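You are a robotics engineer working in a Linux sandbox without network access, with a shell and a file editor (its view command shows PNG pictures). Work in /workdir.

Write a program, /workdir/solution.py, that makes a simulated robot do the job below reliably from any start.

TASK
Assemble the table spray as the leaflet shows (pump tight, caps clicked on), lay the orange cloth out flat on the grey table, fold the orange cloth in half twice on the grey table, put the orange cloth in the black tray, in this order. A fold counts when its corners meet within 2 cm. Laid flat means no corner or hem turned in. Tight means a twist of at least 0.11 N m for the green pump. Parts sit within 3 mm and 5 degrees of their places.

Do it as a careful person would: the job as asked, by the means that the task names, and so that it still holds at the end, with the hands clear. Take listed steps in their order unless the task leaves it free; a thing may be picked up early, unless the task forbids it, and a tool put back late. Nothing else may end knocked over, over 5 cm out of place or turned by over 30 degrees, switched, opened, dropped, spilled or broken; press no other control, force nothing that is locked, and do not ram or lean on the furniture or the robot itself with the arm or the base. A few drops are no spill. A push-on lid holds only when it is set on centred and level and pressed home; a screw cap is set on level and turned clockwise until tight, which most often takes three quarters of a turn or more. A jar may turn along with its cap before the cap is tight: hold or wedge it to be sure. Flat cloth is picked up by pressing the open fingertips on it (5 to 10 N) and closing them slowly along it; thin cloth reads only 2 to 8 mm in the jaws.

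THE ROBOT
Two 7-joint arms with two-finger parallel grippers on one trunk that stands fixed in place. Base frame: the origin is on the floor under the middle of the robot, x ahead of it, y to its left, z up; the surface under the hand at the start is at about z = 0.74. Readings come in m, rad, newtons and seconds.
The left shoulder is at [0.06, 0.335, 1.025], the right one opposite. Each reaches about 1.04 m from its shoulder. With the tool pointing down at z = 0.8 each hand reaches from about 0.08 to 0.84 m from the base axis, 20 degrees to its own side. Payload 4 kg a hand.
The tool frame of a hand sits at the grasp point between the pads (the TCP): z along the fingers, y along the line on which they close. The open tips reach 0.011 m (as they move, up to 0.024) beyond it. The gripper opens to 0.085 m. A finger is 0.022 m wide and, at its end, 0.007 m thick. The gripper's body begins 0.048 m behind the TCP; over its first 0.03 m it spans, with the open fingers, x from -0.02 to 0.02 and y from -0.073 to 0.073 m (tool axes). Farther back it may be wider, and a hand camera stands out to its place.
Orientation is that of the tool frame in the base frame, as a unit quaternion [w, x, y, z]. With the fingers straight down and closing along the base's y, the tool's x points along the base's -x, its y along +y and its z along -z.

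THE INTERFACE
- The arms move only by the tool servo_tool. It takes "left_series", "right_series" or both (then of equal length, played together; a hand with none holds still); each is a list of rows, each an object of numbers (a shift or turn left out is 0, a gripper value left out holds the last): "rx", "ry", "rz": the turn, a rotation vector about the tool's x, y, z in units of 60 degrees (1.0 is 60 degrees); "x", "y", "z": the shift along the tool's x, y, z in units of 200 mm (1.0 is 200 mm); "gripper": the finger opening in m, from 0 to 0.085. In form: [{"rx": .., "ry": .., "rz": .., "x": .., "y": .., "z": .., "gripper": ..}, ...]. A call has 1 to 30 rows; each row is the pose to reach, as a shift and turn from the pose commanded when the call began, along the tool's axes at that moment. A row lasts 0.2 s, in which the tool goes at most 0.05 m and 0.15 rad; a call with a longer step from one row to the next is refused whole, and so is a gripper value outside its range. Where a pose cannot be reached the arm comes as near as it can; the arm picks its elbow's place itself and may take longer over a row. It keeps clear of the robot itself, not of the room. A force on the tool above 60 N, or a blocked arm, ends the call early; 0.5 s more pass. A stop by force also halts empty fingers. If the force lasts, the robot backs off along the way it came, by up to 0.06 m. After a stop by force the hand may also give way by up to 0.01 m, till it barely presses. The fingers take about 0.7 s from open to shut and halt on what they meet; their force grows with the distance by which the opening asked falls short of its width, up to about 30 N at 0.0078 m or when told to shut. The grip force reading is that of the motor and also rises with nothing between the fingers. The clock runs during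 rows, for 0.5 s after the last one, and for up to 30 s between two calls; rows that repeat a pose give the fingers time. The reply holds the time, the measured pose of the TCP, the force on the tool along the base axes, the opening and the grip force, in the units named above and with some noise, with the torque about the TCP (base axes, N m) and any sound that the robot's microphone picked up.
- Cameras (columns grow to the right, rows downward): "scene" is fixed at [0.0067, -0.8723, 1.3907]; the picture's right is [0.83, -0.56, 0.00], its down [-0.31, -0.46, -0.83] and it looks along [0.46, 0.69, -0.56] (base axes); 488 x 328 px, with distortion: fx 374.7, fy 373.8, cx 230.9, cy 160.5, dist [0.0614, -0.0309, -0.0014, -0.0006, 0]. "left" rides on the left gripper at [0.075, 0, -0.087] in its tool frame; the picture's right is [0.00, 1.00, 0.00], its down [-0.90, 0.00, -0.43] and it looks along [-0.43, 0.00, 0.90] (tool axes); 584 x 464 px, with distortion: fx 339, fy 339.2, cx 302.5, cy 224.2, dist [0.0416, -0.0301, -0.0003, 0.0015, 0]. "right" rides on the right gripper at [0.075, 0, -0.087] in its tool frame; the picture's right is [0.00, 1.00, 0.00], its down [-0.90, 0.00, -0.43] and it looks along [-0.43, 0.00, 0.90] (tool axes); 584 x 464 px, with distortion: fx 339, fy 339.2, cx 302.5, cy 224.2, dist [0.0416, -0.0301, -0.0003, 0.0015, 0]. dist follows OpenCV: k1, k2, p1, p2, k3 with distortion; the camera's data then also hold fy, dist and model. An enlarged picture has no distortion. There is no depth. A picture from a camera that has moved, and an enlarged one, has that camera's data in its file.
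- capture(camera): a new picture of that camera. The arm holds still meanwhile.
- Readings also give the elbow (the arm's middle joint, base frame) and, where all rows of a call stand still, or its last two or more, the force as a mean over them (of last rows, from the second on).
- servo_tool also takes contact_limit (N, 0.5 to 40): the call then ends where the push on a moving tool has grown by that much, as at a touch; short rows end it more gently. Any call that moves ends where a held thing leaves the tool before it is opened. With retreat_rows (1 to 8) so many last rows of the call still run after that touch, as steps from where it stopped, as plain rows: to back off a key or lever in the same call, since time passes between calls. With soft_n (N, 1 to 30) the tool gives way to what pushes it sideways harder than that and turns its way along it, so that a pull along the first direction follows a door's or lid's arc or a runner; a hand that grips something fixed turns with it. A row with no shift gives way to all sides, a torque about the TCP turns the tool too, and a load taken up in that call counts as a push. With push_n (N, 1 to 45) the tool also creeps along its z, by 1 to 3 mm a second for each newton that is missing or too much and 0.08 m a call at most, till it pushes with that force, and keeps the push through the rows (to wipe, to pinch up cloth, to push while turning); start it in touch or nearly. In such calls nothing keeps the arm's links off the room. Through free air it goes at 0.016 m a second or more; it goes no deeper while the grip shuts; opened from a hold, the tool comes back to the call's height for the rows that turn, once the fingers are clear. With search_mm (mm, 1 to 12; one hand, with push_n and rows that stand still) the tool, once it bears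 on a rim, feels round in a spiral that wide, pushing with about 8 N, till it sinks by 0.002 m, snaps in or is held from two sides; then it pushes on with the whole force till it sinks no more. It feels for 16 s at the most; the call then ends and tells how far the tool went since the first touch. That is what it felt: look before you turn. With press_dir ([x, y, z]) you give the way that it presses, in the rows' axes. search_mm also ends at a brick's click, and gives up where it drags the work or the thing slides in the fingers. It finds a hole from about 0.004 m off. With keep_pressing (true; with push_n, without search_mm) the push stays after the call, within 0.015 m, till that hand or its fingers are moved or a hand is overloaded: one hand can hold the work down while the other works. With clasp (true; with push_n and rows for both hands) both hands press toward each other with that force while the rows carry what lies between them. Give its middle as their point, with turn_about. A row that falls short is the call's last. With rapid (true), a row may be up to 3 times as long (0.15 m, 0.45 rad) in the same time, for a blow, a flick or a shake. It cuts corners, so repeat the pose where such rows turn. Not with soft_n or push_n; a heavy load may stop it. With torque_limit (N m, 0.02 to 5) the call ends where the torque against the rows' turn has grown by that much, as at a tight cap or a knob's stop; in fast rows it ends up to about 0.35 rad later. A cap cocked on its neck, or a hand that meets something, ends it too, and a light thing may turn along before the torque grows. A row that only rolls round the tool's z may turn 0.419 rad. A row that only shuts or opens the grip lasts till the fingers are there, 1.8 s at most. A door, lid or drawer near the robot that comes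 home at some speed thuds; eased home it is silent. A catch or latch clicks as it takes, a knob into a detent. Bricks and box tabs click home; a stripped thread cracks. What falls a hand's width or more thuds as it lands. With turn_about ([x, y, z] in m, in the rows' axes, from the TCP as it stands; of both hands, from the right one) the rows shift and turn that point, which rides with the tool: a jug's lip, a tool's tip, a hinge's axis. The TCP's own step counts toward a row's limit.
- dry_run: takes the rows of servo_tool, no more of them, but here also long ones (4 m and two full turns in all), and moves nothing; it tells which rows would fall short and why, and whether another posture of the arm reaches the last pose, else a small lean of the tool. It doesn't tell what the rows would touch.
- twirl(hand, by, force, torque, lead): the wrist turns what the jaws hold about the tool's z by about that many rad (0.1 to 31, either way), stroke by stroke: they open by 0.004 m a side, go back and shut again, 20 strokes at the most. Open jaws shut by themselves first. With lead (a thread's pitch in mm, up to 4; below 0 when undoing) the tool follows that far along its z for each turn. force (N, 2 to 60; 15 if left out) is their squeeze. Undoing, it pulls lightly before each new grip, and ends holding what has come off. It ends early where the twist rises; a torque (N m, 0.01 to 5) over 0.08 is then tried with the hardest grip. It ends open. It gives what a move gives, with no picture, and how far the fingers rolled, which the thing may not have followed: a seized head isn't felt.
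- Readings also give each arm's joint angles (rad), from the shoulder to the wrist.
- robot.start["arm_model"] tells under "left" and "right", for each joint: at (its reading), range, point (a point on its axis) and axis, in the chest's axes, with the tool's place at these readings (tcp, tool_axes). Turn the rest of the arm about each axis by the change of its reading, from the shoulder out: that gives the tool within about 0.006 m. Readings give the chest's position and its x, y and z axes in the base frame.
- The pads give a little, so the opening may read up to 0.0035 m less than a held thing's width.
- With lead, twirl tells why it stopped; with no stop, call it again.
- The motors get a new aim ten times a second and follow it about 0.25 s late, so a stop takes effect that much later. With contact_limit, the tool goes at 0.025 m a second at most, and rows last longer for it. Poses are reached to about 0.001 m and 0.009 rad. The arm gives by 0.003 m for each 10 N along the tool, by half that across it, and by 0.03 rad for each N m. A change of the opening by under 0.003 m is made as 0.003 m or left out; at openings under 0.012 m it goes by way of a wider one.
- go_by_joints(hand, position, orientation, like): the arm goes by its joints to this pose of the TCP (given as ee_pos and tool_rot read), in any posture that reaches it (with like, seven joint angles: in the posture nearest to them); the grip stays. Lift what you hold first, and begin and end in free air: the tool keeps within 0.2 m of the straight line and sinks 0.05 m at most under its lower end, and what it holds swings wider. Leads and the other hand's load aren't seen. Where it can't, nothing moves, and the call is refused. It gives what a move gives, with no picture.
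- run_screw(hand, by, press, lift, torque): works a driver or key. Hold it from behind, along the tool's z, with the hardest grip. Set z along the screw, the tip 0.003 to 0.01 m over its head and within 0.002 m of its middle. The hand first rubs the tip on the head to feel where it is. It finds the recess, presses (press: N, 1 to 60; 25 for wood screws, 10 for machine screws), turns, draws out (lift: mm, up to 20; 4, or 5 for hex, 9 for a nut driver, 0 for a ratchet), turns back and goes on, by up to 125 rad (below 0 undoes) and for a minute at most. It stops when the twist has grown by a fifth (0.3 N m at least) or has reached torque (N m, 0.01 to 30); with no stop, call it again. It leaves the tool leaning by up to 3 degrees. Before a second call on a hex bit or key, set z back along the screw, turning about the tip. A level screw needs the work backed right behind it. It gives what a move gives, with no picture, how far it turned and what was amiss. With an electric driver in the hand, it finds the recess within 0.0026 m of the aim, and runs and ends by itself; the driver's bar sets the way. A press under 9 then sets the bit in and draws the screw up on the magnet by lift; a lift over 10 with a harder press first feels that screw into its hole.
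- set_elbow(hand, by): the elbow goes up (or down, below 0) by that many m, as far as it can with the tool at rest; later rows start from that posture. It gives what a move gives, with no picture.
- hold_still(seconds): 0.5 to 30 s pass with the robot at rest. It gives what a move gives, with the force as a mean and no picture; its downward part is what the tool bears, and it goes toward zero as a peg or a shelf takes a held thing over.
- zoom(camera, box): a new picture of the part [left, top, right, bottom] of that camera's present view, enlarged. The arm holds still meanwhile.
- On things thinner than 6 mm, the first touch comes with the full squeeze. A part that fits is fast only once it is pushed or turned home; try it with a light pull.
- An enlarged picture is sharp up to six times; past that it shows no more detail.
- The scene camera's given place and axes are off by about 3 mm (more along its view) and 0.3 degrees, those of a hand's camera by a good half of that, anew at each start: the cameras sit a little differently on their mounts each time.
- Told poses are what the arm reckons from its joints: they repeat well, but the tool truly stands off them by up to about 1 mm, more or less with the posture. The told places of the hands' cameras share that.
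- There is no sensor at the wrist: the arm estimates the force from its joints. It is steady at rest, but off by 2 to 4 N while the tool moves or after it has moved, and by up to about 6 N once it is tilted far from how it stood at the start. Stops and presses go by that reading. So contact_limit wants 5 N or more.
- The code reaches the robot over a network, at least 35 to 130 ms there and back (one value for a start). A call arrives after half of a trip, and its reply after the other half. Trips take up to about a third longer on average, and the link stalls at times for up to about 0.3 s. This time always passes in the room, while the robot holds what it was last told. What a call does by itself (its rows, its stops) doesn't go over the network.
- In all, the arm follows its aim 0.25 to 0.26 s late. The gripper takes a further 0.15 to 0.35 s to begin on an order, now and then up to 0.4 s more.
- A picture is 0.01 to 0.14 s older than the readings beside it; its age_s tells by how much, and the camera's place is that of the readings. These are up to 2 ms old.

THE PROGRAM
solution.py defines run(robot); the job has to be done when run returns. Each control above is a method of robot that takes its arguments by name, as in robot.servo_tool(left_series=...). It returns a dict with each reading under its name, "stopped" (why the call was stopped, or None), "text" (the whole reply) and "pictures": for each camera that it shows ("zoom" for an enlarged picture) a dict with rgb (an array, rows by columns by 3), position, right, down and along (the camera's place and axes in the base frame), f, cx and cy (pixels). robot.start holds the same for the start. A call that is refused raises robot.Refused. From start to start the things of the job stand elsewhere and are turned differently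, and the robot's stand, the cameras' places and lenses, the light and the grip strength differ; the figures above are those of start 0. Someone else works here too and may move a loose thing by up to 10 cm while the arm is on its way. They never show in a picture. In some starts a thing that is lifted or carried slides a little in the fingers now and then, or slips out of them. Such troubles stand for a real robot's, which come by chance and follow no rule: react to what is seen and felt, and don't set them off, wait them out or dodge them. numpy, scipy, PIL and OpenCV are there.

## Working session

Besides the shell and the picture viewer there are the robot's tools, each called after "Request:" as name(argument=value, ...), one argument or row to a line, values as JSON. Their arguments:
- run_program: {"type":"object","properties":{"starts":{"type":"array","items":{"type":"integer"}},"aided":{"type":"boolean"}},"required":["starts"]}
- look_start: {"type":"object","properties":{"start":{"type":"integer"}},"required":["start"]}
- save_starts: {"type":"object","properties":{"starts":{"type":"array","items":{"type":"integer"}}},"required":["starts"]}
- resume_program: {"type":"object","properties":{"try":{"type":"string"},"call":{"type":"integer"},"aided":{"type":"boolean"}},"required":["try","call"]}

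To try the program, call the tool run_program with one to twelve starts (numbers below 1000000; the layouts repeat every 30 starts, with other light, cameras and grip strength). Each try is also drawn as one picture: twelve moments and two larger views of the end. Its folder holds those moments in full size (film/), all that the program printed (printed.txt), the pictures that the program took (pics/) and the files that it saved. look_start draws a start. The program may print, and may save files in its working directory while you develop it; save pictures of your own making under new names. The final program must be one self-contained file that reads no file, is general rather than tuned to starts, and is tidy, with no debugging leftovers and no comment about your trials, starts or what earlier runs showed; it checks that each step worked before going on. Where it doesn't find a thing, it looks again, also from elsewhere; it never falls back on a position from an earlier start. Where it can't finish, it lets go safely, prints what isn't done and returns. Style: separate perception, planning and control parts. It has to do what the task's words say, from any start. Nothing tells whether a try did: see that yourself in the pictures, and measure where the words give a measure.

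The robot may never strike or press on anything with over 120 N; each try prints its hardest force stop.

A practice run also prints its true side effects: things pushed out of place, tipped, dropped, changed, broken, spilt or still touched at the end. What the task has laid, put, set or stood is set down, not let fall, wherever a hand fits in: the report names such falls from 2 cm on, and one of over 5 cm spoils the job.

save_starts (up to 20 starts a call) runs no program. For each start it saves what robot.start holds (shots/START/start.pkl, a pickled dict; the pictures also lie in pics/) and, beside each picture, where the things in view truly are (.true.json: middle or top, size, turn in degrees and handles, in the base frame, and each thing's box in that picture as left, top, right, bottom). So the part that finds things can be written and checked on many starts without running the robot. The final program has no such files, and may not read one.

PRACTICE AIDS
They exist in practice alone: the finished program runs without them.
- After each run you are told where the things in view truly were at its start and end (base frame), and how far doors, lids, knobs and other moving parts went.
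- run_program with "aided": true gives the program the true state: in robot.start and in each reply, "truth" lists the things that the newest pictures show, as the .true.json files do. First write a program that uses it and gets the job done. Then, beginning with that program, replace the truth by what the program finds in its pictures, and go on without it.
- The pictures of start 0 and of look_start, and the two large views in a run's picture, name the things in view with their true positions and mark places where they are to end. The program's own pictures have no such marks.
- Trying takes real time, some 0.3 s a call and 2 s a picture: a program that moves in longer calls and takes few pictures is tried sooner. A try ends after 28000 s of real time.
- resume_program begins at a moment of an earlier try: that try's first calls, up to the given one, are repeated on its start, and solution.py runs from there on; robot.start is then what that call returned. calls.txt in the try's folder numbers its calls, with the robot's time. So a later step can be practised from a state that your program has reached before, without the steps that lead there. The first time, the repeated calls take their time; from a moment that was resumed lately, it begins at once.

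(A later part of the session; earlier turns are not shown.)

Request:
run_program(
  starts=[168,171,173,157,158,166,161,152,159,179,154,163],
  aided=true,
)

```text
start 168: the program ran to its end; ended at 1380 s after 536 calls; force stops 0; side effects: none; picture: runs/063_start168/film.png
truly, at the start (base frame, m): white mister bottle middle [0.59, 0.06, 0.803], turned 36.0 degrees; yellow neck ring middle [0.605, 0.162, 0.744], turned 18.0 degrees; green pump middle [0.498, 0.167, 0.809], turned -75.0 degrees; spray button middle [0.436, 0.093, 0.748], turned 27.0 degrees; blue cover middle [0.37, 0.317, 0.756], turned -146.0 degrees; orange cloth middle [0.463, -0.086, 0.757], its own corners [[0.565, -0.06, 0.751], [0.506, -0.138, 0.741], [0.469, -0.204, 0.782], [0.311, -0.04, 0.742]], 34% lying open; grey table top [0.58, -0.06, 0.74], turned -90.0 degrees; cloth tray top [0.506, -0.43, 0.744], turned -99.0 degrees; pump stand middle [0.498, 0.167, 0.786], turned -75.0 degrees; leaflet middle [0.748, 0.088, 0.873], turned -88.0 degrees; black tray middle [0.506, -0.43, 0.755], turned -99.0 degrees
truly, at the end (base frame, m): white mister bottle middle [0.299, 0.26, 0.803], turned 35.0 degrees; yellow neck ring middle [0.299, 0.259, 0.847], turned -60.0 degrees; green pump middle [0.299, 0.26, 0.829], turned -121.0 degrees; blue cover middle [0.299, 0.26, 0.888], turned 169.0 degrees; orange cloth middle [0.5, -0.423, 0.751], its own corners [[0.455, -0.34, 0.745], [0.442, -0.341, 0.752], [0.442, -0.336, 0.746], [0.441, -0.346, 0.745]], 26% lying open; grey table top [0.58, -0.06, 0.74], turned -90.0 degrees; cloth tray top [0.506, -0.43, 0.744], turned -99.0 degrees; black tray middle [0.506, -0.43, 0.755], turned -99.0 degrees
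The spray is assembled, and the cloth lies in the tray, folded twice.

start 171: the program ran to its end; ended at 1520 s after 591 calls; force stops 0; side effects: none; picture: runs/063_start171/film.png
truly, at the start (base frame, m): white mister bottle middle [0.523, 0.468, 0.803], turned 118.0 degrees; yellow neck ring middle [0.378, 0.338, 0.744], turned 48.0 degrees; green pump middle [0.635, 0.325, 0.809], turned -77.0 degrees; spray button middle [0.489, 0.396, 0.748], turned -68.0 degrees; blue cover middle [0.505, 0.178, 0.756], turned 88.0 degrees; orange cloth middle [0.626, 0.089, 0.757], its own corners [[0.715, 0.135, 0.746], [0.695, 0.035, 0.744], [0.701, 0.005, 0.741], [0.479, 0.086, 0.762]], 31% lying open; grey table top [0.68, 0.09, 0.74], turned -90.0 degrees; cloth tray top [0.559, -0.244, 0.744], turned -102.0 degrees; pump stand middle [0.635, 0.325, 0.786], turned -77.0 degrees; black tray middle [0.559, -0.244, 0.755], turned -102.0 degrees
truly, at the end (base frame, m): white mister bottle middle [0.525, 0.466, 0.803], turned 118.0 degrees; orange cloth middle [0.557, -0.238, 0.751], its own corners [[0.507, -0.156, 0.754], [0.499, -0.162, 0.758], [0.5, -0.152, 0.745], [0.504, -0.161, 0.75]], 25% lying open; grey table top [0.68, 0.09, 0.74], turned -90.0 degrees; cloth tray top [0.559, -0.244, 0.744], turned -102.0 degrees; pump stand middle [0.635, 0.325, 0.786], turned -77.0 degrees; black tray middle [0.559, -0.244, 0.755], turned -102.0 degrees
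The spray is assembled, and the cloth lies in the tray, folded twice.

start 173: the program ran to its end; ended at 1253 s after 487 calls; force stops 0; side effects: none; picture: runs/063_start173/film.png
truly, at the start (base frame, m): white mister bottle middle [0.472, 0.23, 0.803], turned 112.0 degrees; yellow neck ring middle [0.297, 0.326, 0.744], turned 121.0 degrees; green pump middle [0.424, 0.36, 0.809], turned -126.0 degrees; spray button middle [0.358, 0.215, 0.748], turned 150.0 degrees; blue cover middle [0.507, 0.165, 0.756], turned 162.0 degrees; orange cloth middle [0.375, 0.019, 0.756], its own corners [[0.466, 0.069, 0.746], [0.45, -0.03, 0.744], [0.444, -0.09, 0.759], [0.218, 0.043, 0.745]], 31% lying open; grey table top [0.53, 0.04, 0.74], turned -90.0 degrees; cloth tray top [0.331, -0.237, 0.744], turned -103.0 degrees; pump stand middle [0.424, 0.36, 0.786], turned -126.0 degrees; leaflet middle [0.668, 0.068, 0.873], turned -85.0 degrees; black tray middle [0.331, -0.237, 0.755], turned -103.0 degrees
truly, at the end (base frame, m): white mister bottle middle [0.522, 0.404, 0.803], turned 112.0 degrees; yellow neck ring middle [0.522, 0.405, 0.847], turned 46.0 degrees; green pump middle [0.522, 0.404, 0.829], turned -139.0 degrees; blue cover middle [0.522, 0.404, 0.888], turned 162.0 degrees; orange cloth middle [0.33, -0.236, 0.75], its own corners [[0.28, -0.158, 0.758], [0.281, -0.149, 0.76], [0.279, -0.148, 0.75], [0.28, -0.149, 0.745]], 26% lying open; grey table top [0.53, 0.04, 0.74], turned -90.0 degrees; cloth tray top [0.331, -0.237, 0.744], turned -103.0 degrees; pump stand middle [0.424, 0.36, 0.786], turned -126.0 degrees; black tray middle [0.331, -0.237, 0.755], turned -103.0 degrees
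The spray is assembled, and the cloth lies in the tray, folded twice.

start 157: the program ran to its end; ended at 1247 s after 460 calls; force stops 0; side effects: none; picture: runs/063_start157/film.png
truly, at the start (base frame, m): white mister bottle middle [0.444, 0.197, 0.803], turned 16.0 degrees; yellow neck ring middle [0.485, 0.47, 0.744], turned 68.0 degrees; green pump middle [0.585, 0.415, 0.809], turned -91.0 degrees; spray button middle [0.543, 0.313, 0.748], turned 119.0 degrees; blue cover middle [0.345, 0.45, 0.756], turned -150.0 degrees; orange cloth middle [0.458, 0.057, 0.755], its own corners [[0.57, 0.086, 0.75], [0.507, -0.013, 0.741], [0.461, 0.007, 0.784], [0.329, 0.145, 0.752]], 38% lying open; grey table top [0.58, 0.09, 0.74], turned -90.0 degrees; cloth tray top [0.413, -0.227, 0.744], turned -103.0 degrees; black tray middle [0.413, -0.227, 0.755], turned -103.0 degrees; pump stand middle [0.585, 0.415, 0.786], turned -91.0 degrees; leaflet middle [0.731, 0.135, 0.873], turned -75.0 degrees
truly, at the end (base frame, m): white mister bottle middle [0.444, 0.435, 0.803], turned 16.0 degrees; green pump middle [0.444, 0.435, 0.829], turned -135.0 degrees; blue cover middle [0.444, 0.435, 0.888], turned 180.0 degrees; orange cloth middle [0.404, -0.232, 0.751], its own corners [[0.356, -0.143, 0.745], [0.348, -0.156, 0.748], [0.345, -0.154, 0.745], [0.347, -0.147, 0.756]], 26% lying open; cloth tray top [0.413, -0.227, 0.744], turned -103.0 degrees; pump stand middle [0.585, 0.415, 0.786], turned -91.0 degrees; black tray middle [0.413, -0.227, 0.755], turned -103.0 degrees
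The spray is assembled, and the cloth lies in the tray, folded twice.

start 158: the program ran to its end; ended at 1793 s after 707 calls; force stops 0; side effects: none; picture: runs/063_start158/film.png
truly, at the start (base frame, m): white mister bottle middle [0.552, 0.056, 0.803], turned -22.0 degrees; yellow neck ring middle [0.624, 0.118, 0.744], turned -15.0 degrees; green pump middle [0.659, 0.189, 0.809], turned -98.0 degrees; spray button middle [0.486, 0.246, 0.748], turned -52.0 degrees; blue cover middle [0.487, 0.067, 0.756], turned -76.0 degrees; orange cloth middle [0.57, -0.155, 0.755], its own corners [[0.662, -0.119, 0.745], [0.618, -0.2, 0.741], [0.62, -0.255, 0.744], [0.417, -0.115, 0.746]], 37% lying open; grey table top [0.68, -0.11, 0.74], turned -90.0 degrees; cloth tray top [0.613, -0.478, 0.744], turned -104.0 degrees; pump stand middle [0.659, 0.189, 0.786], turned -98.0 degrees; black tray middle [0.613, -0.478, 0.755], turned -104.0 degrees; leaflet middle [0.868, -0.051, 0.873], turned -103.0 degrees
truly, at the end (base frame, m): white mister bottle middle [0.551, 0.203, 0.803], turned -27.0 degrees; yellow neck ring middle [0.551, 0.202, 0.847], turned -80.0 degrees; green pump middle [0.551, 0.203, 0.829], turned -117.0 degrees; blue cover middle [0.551, 0.203, 0.888], turned -46.0 degrees; orange cloth middle [0.613, -0.453, 0.75], its own corners [[0.56, -0.372, 0.759], [0.569, -0.369, 0.758], [0.574, -0.36, 0.75], [0.576, -0.36, 0.745]], 27% lying open; cloth tray top [0.613, -0.479, 0.744], turned -104.0 degrees; black tray middle [0.613, -0.479, 0.755], turned -104.0 degrees
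The spray is assembled, and the cloth lies in the tray, folded twice.

start 166: the program ran to its end; ended at 1308 s after 497 calls; force stops 0; side effects: none; picture: runs/063_start166/film.png
truly, at the start (base frame, m): white mister bottle middle [0.338, 0.276, 0.803], turned -94.0 degrees; yellow neck ring middle [0.519, 0.211, 0.744], turned -73.0 degrees; green pump middle [0.473, 0.384, 0.809], turned -87.0 degrees; spray button middle [0.547, 0.344, 0.748], turned -6.0 degrees; blue cover middle [0.317, 0.21, 0.756], turned 73.0 degrees; orange cloth middle [0.485, 0.003, 0.756], its own corners [[0.568, 0.051, 0.748], [0.539, -0.038, 0.743], [0.546, -0.114, 0.741], [0.323, 0.006, 0.745]], 36% lying open; grey table top [0.58, 0.04, 0.74], turned -90.0 degrees; cloth tray top [0.454, -0.258, 0.744], turned -83.0 degrees; pump stand middle [0.473, 0.384, 0.786], turned -87.0 degrees; black tray middle [0.454, -0.258, 0.755], turned -83.0 degrees; leaflet middle [0.738, -0.013, 0.873], turned -93.0 degrees
truly, at the end (base frame, m): white mister bottle middle [0.323, 0.485, 0.803], turned -91.0 degrees; blue cover middle [0.323, 0.485, 0.888], turned 117.0 degrees; orange cloth middle [0.453, -0.243, 0.751], its own corners [[0.379, -0.173, 0.745], [0.375, -0.184, 0.751], [0.378, -0.176, 0.748], [0.374, -0.181, 0.748]], 25% lying open; grey table top [0.58, 0.04, 0.74], turned -90.0 degrees; cloth tray top [0.454, -0.258, 0.744], turned -83.0 degrees; pump stand middle [0.473, 0.384, 0.786], turned -87.0 degrees; black tray middle [0.454, -0.258, 0.755], turned -83.0 degrees
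The spray is assembled, and the cloth lies in the tray, folded twice.

start 161: the program ran to its end; ended at 1796 s after 685 calls; force stops 0; side effects: none; picture: runs/063_start161/film.png
truly, at the start (base frame, m): white mister bottle middle [0.303, 0.207, 0.803], turned -87.0 degrees; yellow neck ring middle [0.419, 0.309, 0.744], turned -49.0 degrees; green pump middle [0.551, 0.384, 0.809], turned -113.0 degrees; spray button middle [0.348, 0.444, 0.748], turned -79.0 degrees; blue cover middle [0.568, 0.217, 0.756], turned -85.0 degrees; orange cloth middle [0.485, 0.09, 0.758], its own corners [[0.57, 0.137, 0.753], [0.539, 0.05, 0.741], [0.567, 0.036, 0.747], [0.334, 0.104, 0.757]], 31% lying open; grey table top [0.58, 0.09, 0.74], turned -90.0 degrees; cloth tray top [0.388, -0.235, 0.744], turned -78.0 degrees; pump stand middle [0.551, 0.384, 0.786], turned -113.0 degrees; black tray middle [0.388, -0.235, 0.755], turned -78.0 degrees
truly, at the end (base frame, m): white mister bottle middle [0.29, 0.458, 0.803], turned -85.0 degrees; yellow neck ring middle [0.29, 0.458, 0.847], turned -55.0 degrees; green pump middle [0.29, 0.458, 0.829], turned -92.0 degrees; blue cover middle [0.29, 0.458, 0.888], turned -86.0 degrees; orange cloth middle [0.382, -0.235, 0.75], its own corners [[0.295, -0.18, 0.745], [0.293, -0.199, 0.754], [0.298, -0.189, 0.756], [0.295, -0.188, 0.752]], 26% lying open; grey table top [0.58, 0.09, 0.74], turned -90.0 degrees; cloth tray top [0.388, -0.235, 0.744], turned -78.0 degrees; pump stand middle [0.551, 0.384, 0.786], turned -113.0 degrees; black tray middle [0.388, -0.235, 0.755], turned -78.0 degrees
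The spray is assembled, and the cloth lies in the tray, folded twice.

start 152: the program ran to its end; ended at 1679 s after 655 calls; force stops 0; side effects: none; picture: runs/063_start152/film.png
truly, at the start (base frame, m): white mister bottle middle [0.548, 0.137, 0.803], turned 159.0 degrees; yellow neck ring middle [0.536, 0.333, 0.744], turned -175.0 degrees; green pump middle [0.47, 0.229, 0.809], turned -73.0 degrees; spray button middle [0.363, 0.277, 0.748], turned 31.0 degrees; blue cover middle [0.33, 0.325, 0.756], turned -176.0 degrees; orange cloth middle [0.437, -0.051, 0.756], its own corners [[0.527, -0.01, 0.745], [0.484, -0.1, 0.743], [0.485, -0.17, 0.741], [0.278, -0.02, 0.741]], 32% lying open; grey table top [0.58, -0.01, 0.74], turned -90.0 degrees; cloth tray top [0.465, -0.356, 0.744], turned -109.0 degrees; pump stand middle [0.47, 0.229, 0.786], turned -73.0 degrees; black tray middle [0.465, -0.356, 0.755], turned -109.0 degrees; leaflet middle [0.772, 0.13, 0.873], turned -99.0 degrees
truly, at the end (base frame, m): white mister bottle middle [0.571, 0.325, 0.803], turned 157.0 degrees; yellow neck ring middle [0.57, 0.325, 0.847], turned 138.0 degrees; green pump middle [0.571, 0.325, 0.829], turned -88.0 degrees; blue cover middle [0.571, 0.325, 0.888], turned 169.0 degrees; orange cloth middle [0.47, -0.345, 0.75], its own corners [[0.43, -0.251, 0.745], [0.429, -0.258, 0.756], [0.432, -0.252, 0.753], [0.429, -0.254, 0.749]], 26% lying open; grey table top [0.58, -0.01, 0.74], turned -90.0 degrees; cloth tray top [0.465, -0.356, 0.744], turned -109.0 degrees; black tray middle [0.465, -0.356, 0.755], turned -109.0 degrees; pump stand middle [0.47, 0.229, 0.786], turned -73.0 degrees
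The spray is assembled, and the cloth lies in the tray, folded twice.

start 159: the program ran to its end; ended at 1701 s after 638 calls; force stops 0; side effects: none; picture: runs/063_start159/film.png
truly, at the start (base frame, m): white mister bottle middle [0.428, 0.433, 0.803], turned -87.0 degrees; yellow neck ring middle [0.509, 0.262, 0.744], turned -78.0 degrees; green pump middle [0.345, 0.331, 0.809], turned -62.0 degrees; spray button middle [0.393, 0.5, 0.748], turned -83.0 degrees; blue cover middle [0.293, 0.241, 0.756], turned 45.0 degrees; orange cloth middle [0.374, 0.047, 0.755], its own corners [[0.462, 0.117, 0.746], [0.421, 0.019, 0.741], [0.447, -0.006, 0.775], [0.223, 0.048, 0.747]], 36% lying open; grey table top [0.53, 0.09, 0.74], turned -90.0 degrees; cloth tray top [0.44, -0.273, 0.744], turned -126.0 degrees; pump stand middle [0.345, 0.331, 0.786], turned -62.0 degrees; leaflet middle [0.661, 0.279, 0.873], turned -93.0 degrees; black tray middle [0.44, -0.273, 0.755], turned -126.0 degrees
truly, at the end (base frame, m): white mister bottle middle [0.478, 0.435, 0.803], turned -88.0 degrees; yellow neck ring middle [0.478, 0.435, 0.847], turned -63.0 degrees; green pump middle [0.478, 0.435, 0.829], turned -16.0 degrees; blue cover middle [0.478, 0.435, 0.888], turned 135.0 degrees; orange cloth middle [0.439, -0.279, 0.751], its own corners [[0.339, -0.294, 0.746], [0.344, -0.303, 0.753], [0.338, -0.293, 0.752], [0.347, -0.305, 0.751]], 25% lying open; grey table top [0.53, 0.09, 0.74], turned -90.0 degrees; cloth tray top [0.44, -0.273, 0.744], turned -126.0 degrees; pump stand middle [0.345, 0.331, 0.786], turned -62.0 degrees; black tray middle [0.44, -0.273, 0.755], turned -126.0 degrees; leaflet middle [0.661, 0.279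, 0.873], turned -93.0 degrees
The spray is assembled, and the cloth lies in the tray, folded twice.

start 179: the program ran to its end; ended at 2225 s after 845 calls; force stops 0; side effects: none; picture: runs/063_start179/film.png
truly, at the start (base frame, m): white mister bottle middle [0.327, 0.251, 0.803], turned 3.0 degrees; yellow neck ring middle [0.331, 0.149, 0.744], turned -4.0 degrees; green pump middle [0.486, 0.201, 0.809], turned -73.0 degrees; spray button middle [0.354, 0.079, 0.748], turned -20.0 degrees; blue cover middle [0.553, 0.341, 0.756], turned 93.0 degrees; orange cloth middle [0.481, -0.003, 0.758], its own corners [[0.558, 0.044, 0.753], [0.528, -0.052, 0.741], [0.564, -0.077, 0.741], [0.363, 0.053, 0.741]], 26% lying open; grey table top [0.63, -0.06, 0.74], turned -90.0 degrees; cloth tray top [0.461, -0.349, 0.744], turned -69.0 degrees; pump stand middle [0.486, 0.201, 0.786], turned -73.0 degrees; black tray middle [0.461, -0.349, 0.755], turned -69.0 degrees
truly, at the end (base frame, m): white mister bottle middle [0.323, 0.274, 0.803], turned 5.0 degrees; yellow neck ring middle [0.323, 0.273, 0.847], turned 12.0 degrees; blue cover middle [0.323, 0.274, 0.888], turned 78.0 degrees; orange cloth middle [0.445, -0.333, 0.752], its own corners [[0.358, -0.3, 0.759], [0.365, -0.286, 0.752], [0.367, -0.287, 0.75], [0.363, -0.272, 0.745]], 25% lying open; grey table top [0.63, -0.06, 0.74], turned -90.0 degrees; cloth tray top [0.461, -0.349, 0.744], turned -69.0 degrees; black tray middle [0.461, -0.349, 0.755], turned -69.0 degrees; pump stand middle [0.486, 0.201, 0.786], turned -73.0 degrees
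The spray is assembled, and the cloth lies in the tray, folded twice.

start 154: the program ran to its end; ended at 1321 s after 520 calls; force stops 0; side effects: none; picture: runs/063_start154/film.png
truly, at the start (base frame, m): white mister bottle middle [0.509, 0.048, 0.803], turned 71.0 degrees; yellow neck ring middle [0.338, 0.059, 0.744], turned 95.0 degrees; green pump middle [0.689, 0.087, 0.809], turned -125.0 degrees; spray button middle [0.453, 0.113, 0.748], turned -53.0 degrees; blue cover middle [0.415, 0.203, 0.756], turned -94.0 degrees; orange cloth middle [0.531, -0.12, 0.757], its own corners [[0.604, -0.045, 0.753], [0.592, -0.146, 0.741], [0.639, -0.2, 0.742], [0.374, -0.166, 0.741]], 34% lying open; grey table top [0.63, -0.11, 0.74], turned -90.0 degrees; cloth tray top [0.487, -0.404, 0.744], turned -106.0 degrees; pump stand middle [0.689, 0.087, 0.786], turned -125.0 degrees; black tray middle [0.487, -0.404, 0.755], turned -106.0 degrees
truly, at the end (base frame, m): white mister bottle middle [0.498, 0.433, 0.803], turned 70.0 degrees; orange cloth middle [0.483, -0.406, 0.751], its own corners [[0.438, -0.315, 0.752], [0.429, -0.326, 0.758], [0.433, -0.319, 0.745], [0.426, -0.328, 0.748]], 26% lying open; grey table top [0.63, -0.11, 0.74], turned -90.0 degrees; cloth tray top [0.487, -0.404, 0.744], turned -106.0 degrees; black tray middle [0.487, -0.404, 0.755], turned -106.0 degrees
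The spray is assembled, and the cloth lies in the tray, folded twice.

start 163: the program ran to its end; ended at 2800 s after 995 calls; force stops 0; side effects: none; picture: runs/063_start163/film.png
truly, at the start (base frame, m): white mister bottle middle [0.424, 0.259, 0.803], turned -6.0 degrees; yellow neck ring middle [0.473, 0.333, 0.744], turned 42.0 degrees; green pump middle [0.35, 0.341, 0.809], turned -121.0 degrees; spray button middle [0.631, 0.387, 0.748], turned 74.0 degrees; blue cover middle [0.535, 0.168, 0.756], turned -140.0 degrees; orange cloth middle [0.406, 0.005, 0.755], its own corners [[0.512, 0.031, 0.752], [0.445, -0.045, 0.741], [0.461, -0.091, 0.747], [0.26, 0.072, 0.745]], 39% lying open; grey table top [0.53, 0.04, 0.74], turned -90.0 degrees; cloth tray top [0.334, -0.278, 0.744], turned -98.0 degrees; pump stand middle [0.35, 0.341, 0.786], turned -121.0 degrees; leaflet middle [0.708, 0.115, 0.873], turned -86.0 degrees; black tray middle [0.334, -0.278, 0.755], turned -98.0 degrees
truly, at the end (base frame, m): white mister bottle middle [0.447, 0.411, 0.803], turned -6.0 degrees; yellow neck ring middle [0.448, 0.41, 0.847], turned 4.0 degrees; green pump middle [0.447, 0.411, 0.829], turned -150.0 degrees; blue cover middle [0.447, 0.411, 0.888], turned -141.0 degrees; orange cloth middle [0.392, 0.053, 0.742], its own corners [[0.54, 0.2, 0.741], [0.284, 0.18, 0.761], [0.242, -0.093, 0.741], [0.534, -0.092, 0.741]], 98% lying open; grey table top [0.53, 0.04, 0.74], turned -90.0 degrees; cloth tray top [0.334, -0.278, 0.744], turned -98.0 degrees; pump stand middle [0.35, 0.341, 0.786], turned -121.0 degrees; black tray middle [0.334, -0.278, 0.755], turned -98.0 degrees
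Stopped: the cloth does not come to lie flat. Not done: laying the cloth flat, folding it twice and putting it in the tray.
```

```bash
cd /workdir; for d in runs/063_*; do echo "== $d"; grep -E "ROUND|F1|FAILED" $d/log.txt 2>/dev/null | cut -c1-150; done; ls runs/063_start163
```

```text
== runs/063_start152
F1 True true 5
ROUND 0 True 799.5
F1 True true 16
ROUND 1 False 1301.4
F1 True true 5
ROUND 2 True 1675.7
== runs/063_start154
F1 True true 9
ROUND 0 True 1317.8
== runs/063_start157
F1 False true 20
ROUND 0 False 467.1
F1 False true 23
ROUND 1 False 919.1
F1 True true 8
ROUND 2 True 1242.9
== runs/063_start158
F1 True true 5
ROUND 0 True 610.3
F1 True true 3
ROUND 1 False 1169.5
F1 True true 16
ROUND 2 False 1791.3
== runs/063_start159
F1 True true 4
ROUND 0 True 542.4
F1 True true 2
ROUND 1 False 1121.3
F1 True true 10
ROUND 2 True 1697.5
== runs/063_start161
F1 False true 266
ROUND 0 False 592.1
F1 True true 16
ROUND 1 False 1192.2
F1 True true 9
ROUND 2 True 1792.4
== runs/063_start163
F1 True true 13
ROUND 0 True 864.5
F1 False true 10
ROUND 1 False 1290.6
== runs/063_start166
F1 False true 18
ROUND 0 False 851.4
F1 True true 12
ROUND 1 True 1304.7
== runs/063_start168
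F1 True true 4
ROUND 0 True 933.7
F1 True true 12
ROUND 1 True 1377.9
== runs/063_start171
F1 True true 6
ROUND 0 False 620.6
F1 False true 23
ROUND 1 False 858.4
F1 True true 12
ROUND 2 True 1517.3
== runs/063_start173
F1 True true 3
ROUND 0 True 764.1
F1 True true 8
ROUND 1 True 1250.2
== runs/063_start179
F1 True true 8
ROUND 0 True 814.7
F1 True true 5
ROUND 1 False 1214.8
F1 False true 21
ROUND 2 False 1531.7
F1 True true 9
ROUND 3 False 2222.8
002_cap.pkl
003_cap.pkl
005_cap.pkl
006_cap.pkl
008_cap.pkl
009_cap.pkl
013_cap.pkl
014_cap.pkl
016_cap.pkl
017_cap.pkl
019_cap.pkl
020_cap.pkl
023_cap.pkl
024_zoom.pkl
026_cap.pkl
027_zoom.pkl
029_cap.pkl
041_cap.pkl
042_zoom.pkl
044_cap.pkl
045_zoom.pkl
047_cap.pkl
054_cap.pkl
055_zoom.pkl
058_cap.pkl
062_cap.pkl
063_zoom.pkl
071_cap.pkl
073_cap.pkl
074_zoom.pkl
076_cap.pkl
084_cap.pkl
085_zoom.pkl
095_cap.pkl
098_cap.pkl
099_zoom.pkl
101_cap.pkl
109_cap.pkl
110_zoom.pkl
119_cap.pkl
121_cap.pkl
122_zoom.pkl
124_cap.pkl
132_cap.pkl
133_zoom.pkl
142_cap.pkl
149_cap.pkl
150_zoom.pkl
152_cap.pkl
164_cap.pkl
165_zoom.pkl
168_cap.pkl
169_zoom.pkl
186_cap.pkl
187_zoom.pkl
203_cap.pkl
204_zoom.pkl
219_cap.pkl
220_zoom.pkl
232_cap.pkl
233_zoom.pkl
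245_cap.pkl
246_zoom.pkl
259_cap.pkl
260_zoom.pkl
272_cap.pkl
273_zoom.pkl
284_cap.pkl
285_zoom.pkl
298_cap.pkl
299_zoom.pkl
302_cap.pkl
316_cap.pkl
318_cap.pkl
319_zoom.pkl
333_cap.pkl
334_zoom.pkl
348_cap.pkl
349_zoom.pkl
358_cap.pkl
359_zoom.pkl
370_cap.pkl
371_zoom.pkl
383_cap.pkl
384_zoom.pkl
399_cap.pkl
401_cap.pkl
402_zoom.pkl
418_cap.pkl
420_cap.pkl
421_zoom.pkl
435_cap.pkl
437_cap.pkl
438_zoom.pkl
455_cap.pkl
456_zoom.pkl
471_cap.pkl
473_cap.pkl
474_zoom.pkl
488_cap.pkl
489_zoom.pkl
501_cap.pkl
502_zoom.pkl
513_cap.pkl
514_zoom.pkl
530_cap.pkl
531_zoom.pkl
546_cap.pkl
547_zoom.pkl
562_cap.pkl
563_zoom.pkl
579_cap.pkl
581_cap.pkl
582_zoom.pkl
596_cap.pkl
597_zoom.pkl
614_cap.pkl
615_zoom.pkl
629_cap.pkl
630_zoom.pkl
646_cap.pkl
647_zoom.pkl
663_cap.pkl
664_zoom.pkl
679_cap.pkl
680_zoom.pkl
695_cap.pkl
696_zoom.pkl
710_cap.pkl
711_zoom.pkl
726_cap.pkl
727_zoom.pkl
741_cap.pkl
742_zoom.pkl
757_cap.pkl
758_zoom.pkl
771_cap.pkl
772_zoom.pkl
787_cap.pkl
788_zoom.pkl
803_cap.pkl
804_zoom.pkl
818_cap.pkl
819_zoom.pkl
833_cap.pkl
834_zoom.pkl
848_cap.pkl
849_zoom.pkl
863_cap.pkl
864_zoom.pkl
877_cap.pkl
878_zoom.pkl
895_cap.pkl
898_cap.pkl
899_zoom.pkl
911_cap.pkl
912_zoom.pkl
926_cap.pkl
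928_cap.pkl
929_zoom.pkl
946_cap.pkl
948_cap.pkl
949_zoom.pkl
963_cap.pkl
965_cap.pkl
966_zoom.pkl
982_cap.pkl
983_zoom.pkl
calls.txt
data.jsonl
film
film.png
log.txt
pics
printed.txt
solution.py
```

```bash
cd /workdir; cat dev/common.py; cat src/22_cloth.py
```

```text
import pickle, time, json, traceback, os
_LOG=open('log.txt','w'); _J=open('data.jsonl','w'); CTX={}
def log(*a): print(*a,file=_LOG,flush=True)
TRUTH={}
np.set_printoptions(precision=4,suppress=True,linewidth=200)
def mm(a): return np.round(np.array(a)*1000).astype(int).tolist()
NM=dict(zip(PARTS,("white mister bottle","yellow neck ring","green pump","spray button","blue cover")))
def corners(): return np.array(TRUTH['orange cloth']['own_corners']) if 'orange cloth' in TRUTH else np.zeros((4,3))
def rec(**k):
    t=TRUTH.get('orange cloth',{}); print(json.dumps(dict(CTX,n=_N[0],C=corners(),open=t.get('lies_open'),top=t.get('top_z'),**k),default=lambda a:np.asarray(a).tolist()),file=_J,flush=True)
def err1():
    C=corners()[:,:2]; return min(max(norm(C[0]-C[1]),norm(C[2]-C[3])),max(norm(C[0]-C[3]),norm(C[1]-C[2])))
def err2():
    C=corners()[:,:2]; return max(norm(a-b) for a in C for b in C)
_call=Arms.call
_N=[0]
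def _logged(self,control,**kw):
    rep=_call(self,control,**kw); _N[0]+=1
    for t in rep.get('truth') or []: TRUTH[t['name']]=t
    if control not in('capture','zoom'):
        sides=[s for s in SIDES if s+'_series' in kw or kw.get('hand')==s]
        opt={k:v for k,v in kw.items() if not k.endswith('series')}
        s=''.join(f" {h[0].upper()} {rep[h+'_ee_pos']} y{self.pose(h).yaw:.0f} l{np.round(self.pose(h).lean)} J{np.round(rep[h+'_joint angles'],1).tolist()} F{rep[h+'_wrist_force']} o{rep[h+'_opening']} g{rep[h+'_finger_force']:.0f}" for h in sides)
        extra={k:v for k,v in rep.items() if not k.startswith(('left_','right_','chest','left joints','right joints')) and k not in('text','truth','pictures','time_s','stopped') and not k.startswith('stopped in')}
        log(f"  [{_N[0]}] {rep['time_s']} {control[:5]} {opt or ''}{s} {(rep['stopped'] or '').replace('the force on the tool changed by as much as was asked','TOUCH').replace('stopped in row','r').split('; the commanded pose now')[0][:160]} {extra or ''}")
        if CTX.get('stage') in('f1','f2','st'): rec(tag='call',hands={h:[*rep[h+'_ee_pos'],rep[h+'_opening']] for h in sides})
    return rep
Arms.call=_logged
_PIC=[None]; _vinit=View.__init__
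def _init(self,p,grey=None): _PIC[0]=p; _vinit(self,p,grey)
View.__init__=_init
def wrap(owner,name,after,before=None):
    G=owner if isinstance(owner,dict) else None
    old=G[name] if G else getattr(owner,name)
    def new(*a,**k):
        if before: before(*a,**k)
        r=old(*a,**k)
        try: after(r,*a,**k)
        except Exception: log('HOOKFAIL',traceback.format_exc())
        return r
    if G: G[name]=new
    else: setattr(owner,name,new)
def _save(kind): return lambda v,*a,**k: pickle.dump((_PIC[0],dict(TRUTH),v.grey),open(f'{_N[0]:03d}_{kind}.pkl','wb'))
wrap(Arms,'capture',_save('cap')); wrap(Arms,'zoom',_save('zoom'))
def _seen(c,W,*a):
    q,g=c.quadrangle(); st=CTX.get('stage','')
    rec(tag='seen'+st,quad=q,gaps=g,area=c.area,hem=c.hem.mean(),seams=len(c.seams),whole=bool(c.whole),spine=W.spine,tray=[*W.room.tray.xy,W.room.tray.angle])
    log('SEEN',st,'t',W.arms.state['time_s'],'sides',mm(side_lengths(q)),'gaps',mm(g),'area %.4f hem %.2f'%(c.area,c.hem.mean()),len(c.seams),c.whole,'| true',TRUTH.get('orange cloth',{}).get('lies_open'),'err1',mm(err1()),'err2',mm(err2()),'tray',mm(c.centre-W.room.tray.xy))
def _stack(c,W,*a):
    if CTX.get('stage') not in('f2','st'): return
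    s=as_stack(c)
    if s is None: return log('STACK None',mm(err2()))
    o=np.argsort(-s.ways@W.spine); C=corners(); C=C[np.argsort(C[:,2])]; P=((C[:,:2]-s.corner)@s.ways.T)[:,o]
    log('STACK',CTX['stage'],'short',mm(s.short[o]),'hid',mm(s.hidden[o]),'' if s.smooth else 'ROUGH','est',mm(s.spread),'true',mm(err2()),'3d',mm(max(norm(a-b) for a in C for b in C)),str(mm(P)).replace(' ',''),'z',str(mm(C[:,2]-TABLE_Z)).replace(' ',''))
wrap(ClothWork,'look',_seen); wrap(ClothWork,'look',_stack)
def _pinched(r,W,poses,*a): jaws=[W.arms.opening(s) for s in poses]; rec(tag='pinched',jaws=jaws,ok=r); log('PINCH',r,mm(jaws))
wrap(ClothWork,'pinch',_pinched)
for _n,_s in (('flatten','lay'),('fold_once','f1'),('fold_again','f2'),('stow','st'),('shake_out','undo'),('move_aside','aside')):
    wrap(ClothWork,_n,(lambda *a:CTX.update(stage='lay')) if _s=='undo' else (lambda *a:None),lambda W,s=_s:(CTX.update(stage=s),log('STAGE',s,W.arms.state['time_s'])))
wrap(globals(),'plan_tug',lambda r,*a:log('PLAN tug',mm(r[0]),list(r[1])))
wrap(globals(),'plan_station',lambda r,*a:log('STATION',r and r[0][-1]))
wrap(Assembly,'hold_bottle',lambda r,A:log('HELD',r,len(A.failed_holds),A.hold and round(bearing(A.hold.lean))))
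for _n in ('plan_first_fold','plan_second_fold','plan_stow'):
    wrap(globals(),_n,lambda r,*a,n=_n: CTX.get('stage')==dict(plan_first_fold='f1',plan_second_fold='f2',plan_stow='st')[n] and log('PLAN',n,mm(r[0])))
def HOOK(tag,part,*x):
    t=TRUTH.get(NM[part]); b=TRUTH.get(NM[BOTTLE])
    if t and b: log('HOOK',tag,part.name,*x,'rel',mm(np.array(t['centre'][:2])-b['centre'][:2]),'off',mm(t['foot_top_z'][0]-TABLE_Z-part.seat),'tilt',t['tilt'],'| bottle tilt',b['tilt'])
    else: log('HOOK',tag,part.name,*x)
wrap(Assembly,'bring',lambda r,A,p:HOOK('bears',p,r)); wrap(Assembly,'gap_below',lambda r,A,p:HOOK('gap',p,r)); wrap(Assembly,'take',lambda r,A,p:log('TOOK',p.name,A.tilt))
wrap(Assembly,'search',lambda r,A,p,k:log('SEARCHED',p.name,k)); wrap(Assembly,'still_there',lambda r,A,s,p,*a:r or log('GONE',s,p.name))
wrap(Arms,'unwind',lambda r,A,s:log('UNWOUND',s))
wrap(globals(),'survey',lambda room,arms:log('ROOM',room.edge,room.leaflet,room.tray,{p.name:x for p,x in room.places.items()}))
wrap(globals(),'plan_mat',lambda m,*a:log('MAT',m))

# ======================================================================================
# Perception: the cloth
# ======================================================================================

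CLOTH_SIDE, HEM_WIDTH = 0.295, 0.006
STEP = 0.002                                      # between the points of an outline


@dataclass(frozen=True)
class Cloth:
    """The cloth from above: its outline (anticlockwise), where that is hem, every place that shows hem,
    and those of them that lie well inside the outline."""
    outline: np.ndarray
    hem: np.ndarray
    bands: np.ndarray
    seams: np.ndarray
    whole: bool

    @property
    def area(self):
        return cv2.contourArea(self.outline.astype(np.float32))

    @property
    def centre(self):
        return (self.outline.min(axis=0) + self.outline.max(axis=0)) / 2

    def as_heap(self):
        hull = cv2.approxPolyDP(cv2.convexHull(self.outline.astype(np.float32)), 0.004, True)
        return Heap(hull[:, 0].astype(float), 0.05)

    def point(self, index):
        return self.outline[index % len(self.outline)]

    def stretch(self, index, start, end):
        """Indices of the outline from start to end (m) onward from index."""
        return (index + np.arange(round(start / STEP), round(end / STEP) + 1)) % len(self.outline)

    def depth(self, xy):
        """How far a point lies inside the outline."""
        return cv2.pointPolygonTest(self.outline.astype(np.float32), (float(xy[0]), float(xy[1])), True)

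    def bends(self, span=0.02):
        """The outline's turn at each point, in degrees; convex is positive."""
        shift = round(span / STEP)
        before, after = self.outline - np.roll(self.outline, shift, 0), np.roll(self.outline, -shift, 0) - self.outline
        return np.degrees(np.arctan2(before[:, 0] * after[:, 1] - before[:, 1] * after[:, 0], (before * after).sum(1)))

    def true_corners(self):
        """Indices of the roughly square tips that have a hem on both sides."""
        bends = self.bends()
        tips = np.flatnonzero((bends == ndimage.maximum_filter1d(bends, 21, mode="wrap")) & (bends > 50) & (bends < 128))
        return [int(tip) for tip in tips if self.hem[self.stretch(tip, -0.022, 0.022)].mean() > 0.62]

    def quadrangle(self):
        """The four corners where the sides' lines meet, and how far the outline stays short of each."""
        box = cv2.boxPoints(cv2.minAreaRect(self.outline.astype(np.float32) * 1000)) / 1000
        tips = sorted(int(np.argmin(np.linalg.norm(self.outline - corner, axis=1))) for corner in box)
        corners = []
        for tip in tips:
            (p, a), (q, b) = (line_through(self.outline[self.stretch(tip, *part)])
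                              for part in ((-0.07, -0.02), (0.02, 0.07)))
            across = a @ left_of(b)
            corners.append(p + a * ((q - p) @ left_of(b)) / across if abs(across) > 0.3 else self.point(tip))
        return np.array(corners), np.array([max(0.0, -self.depth(corner)) for corner in corners])


def lies_flat(cloth):
    corners, gaps = cloth.quadrangle()
    sides = side_lengths(corners)
    return bool(cloth.whole and sides.min() > 0.285 and sides.max() < 0.307 and gaps.max() < 0.0065
                and cloth.area > 0.082 and cloth.hem.mean() > 0.94)


def lies_halved(cloth):
    """Whether it is a strip as long as the cloth and half as wide, with the hems of both layers together."""
    sides = np.sort(side_lengths(cloth.quadrangle()[0]))
    return bool(cloth.whole and 0.135 < sides[0] and sides[1] < 0.154 and 0.283 < sides[2] and sides[3] < 0.309
                and len(cloth.seams) < 150)


@dataclass(frozen=True)
class Stack:
    """The twice folded cloth: the corner of its outline where the layers end, the two sides that start there,
    how far along each of them the top layer begins, and whether its middle is free of hems that are turned back."""
    corner: np.ndarray
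    sides: np.ndarray
    short: np.ndarray
    smooth: bool

    @property
    def ways(self):
        return self.sides / np.linalg.norm(self.sides, axis=1, keepdims=True)

    @property
    def top_corner(self):
        return self.corner + self.short @ self.ways

    @property
    def hidden(self):
        """How far short a covered layer ends: that leaves the stack longer than half the cloth."""
        return 2 * np.linalg.norm(self.sides, axis=1) - 0.298

    @property
    def spread(self):
        """About how far apart the corners lie."""
        return norm(np.maximum(self.short, self.hidden))

    @property
    def slip(self):
        """The shift that would bring the top corner amid the others."""
        return (np.clip(self.hidden / 2, 0.002, 0.008) - self.short) @ self.ways


def as_stack(cloth):
    """None if the cloth does not lie twice folded. The top layer is what the innermost hem encloses."""
    corners, gaps = cloth.quadrangle()
    lengths = side_lengths(corners)
    if not (cloth.whole and 0.25 < cloth.hem.mean() < 0.8 and 0.135 < lengths.min() and lengths.max() < 0.17):
        return None
    free = int(np.argmax(np.linalg.norm(corners - cloth.outline[~cloth.hem].mean(axis=0), axis=1)))
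    sides, offsets = corners[[free - 1, free - 3]] - corners[free], grid((0.0, 0.0), (0.075, 0.075), 0.001)
    hems = (cloth.bands - corners[free]) @ np.linalg.inv([unit(side) for side in sides])
    patches = ndimage.label(KDTree(hems).query(offsets)[0] > HEM_WIDTH)[0]
    if gaps[free] > 0.015 or not patches[-1, -1]:
        return None
    top = offsets[patches == patches[-1, -1]]
    tip = top[top.sum(axis=1) < top.sum(axis=1).min() + 0.004].min(axis=0)
    return Stack(corners[free], sides, tip - 2 * HEM_WIDTH, np.count_nonzero(hems.min(axis=1) > 0.05) < 15)


def lies_in(cloth, tray):
    return bool(cloth.whole and tray.distance(on_table(cloth.outline, -0.02)).max() < -0.004)


def side_toward(corners, way):
    """The middle of the quadrangle's side that faces that way, its outward normal, and the depth behind it."""
    ends = np.roll(corners, -1, axis=0)
    normals = np.array([-left_of(unit(edge)) for edge in ends - corners])
    side = int(np.argmax(normals @ way))
    middles = (corners + ends) / 2
    return middles[side], normals[side], float((middles[side] - middles[side - 2]) @ normals[side])


def line_through(points):
    middle = points.mean(axis=0)
    return middle, np.linalg.svd(points - middle, full_matrices=False)[2][0]


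def side_lengths(corners):
    return np.linalg.norm(corners - np.roll(corners, -1, axis=0), axis=1)


def resampled(loop):
    """A closed line as points STEP apart, anticlockwise."""
    if cv2.contourArea(loop.astype(np.float32), oriented=True) < 0:
        loop = loop[::-1]
    loop = ndimage.gaussian_filter1d(np.asarray(loop, float), 1.2, axis=0, mode="wrap")
    loop = np.vstack([loop, loop[:1]])
    run = np.r_[0, np.cumsum(np.linalg.norm(np.diff(loop, axis=0), axis=1))]
    marks = np.arange(0, run[-1] - STEP / 2, STEP)
    return np.c_[np.interp(marks, run, loop[:, 0]), np.interp(marks, run, loop[:, 1])]


def find_cloth(view, height=0.004):
    """The largest orange patch, or None. The hem is yellower than the rest."""
    patches, _ = cv2.findContours(view.orange().astype(np.uint8), cv2.RETR_EXTERNAL, cv2.CHAIN_APPROX_NONE)
    if not patches:
        return None
    patch = max(patches, key=cv2.contourArea)
    outline = view.on_level(patch[:, 0], height)
    if len(patch) < 40 or not 0.003 < cv2.contourArea(outline.astype(np.float32)) < 0.3:
        return None
    outline = resampled(outline)
    inside = cv2.drawContours(np.zeros(view.clear.shape, np.uint8), [patch], -1, 1, -1)
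    hidden = cv2.dilate(np.pad(~view.clear, 1, constant_values=True).astype(np.uint8), np.ones((5, 5)))[1:-1, 1:-1]

    pixel = (view.origin[2] - TABLE_Z) / view.matrix[0, 0]
    smooth = cv2.GaussianBlur(view.rgb, (0, 0), 0.0008 / pixel)
    tint = smooth[..., 1] / np.maximum(smooth[..., 0], 0.02)
    tint /= np.median(tint[inside > 0])
    along = np.roll(outline, -3, 0) - np.roll(outline, 3, 0)
    inward = np.c_[-along[:, 1], along[:, 0]] / np.maximum(np.linalg.norm(along, axis=1, keepdims=True), 1e-9)
    band = np.mean([view.sample(tint, on_table(outline + inward * depth, height)) for depth in (0.003, 0.0045)], axis=0)
    hem = ndimage.uniform_filter1d(np.nan_to_num(band), 3, mode="wrap") > 1.11
    depth = cv2.distanceTransform(inside, cv2.DIST_L2, 3) * pixel

    def hems_beyond(least):
        rows, columns = np.nonzero((tint > 1.14) & (depth > least))
        places = view.on_level(np.c_[columns, rows], height) if len(rows) else np.zeros((0, 2))
        return np.unique(np.round(places / STEP), axis=0) * STEP

    return Cloth(outline, hem, hems_beyond(0.002), hems_beyond(0.013), not (hidden & inside).any())
```

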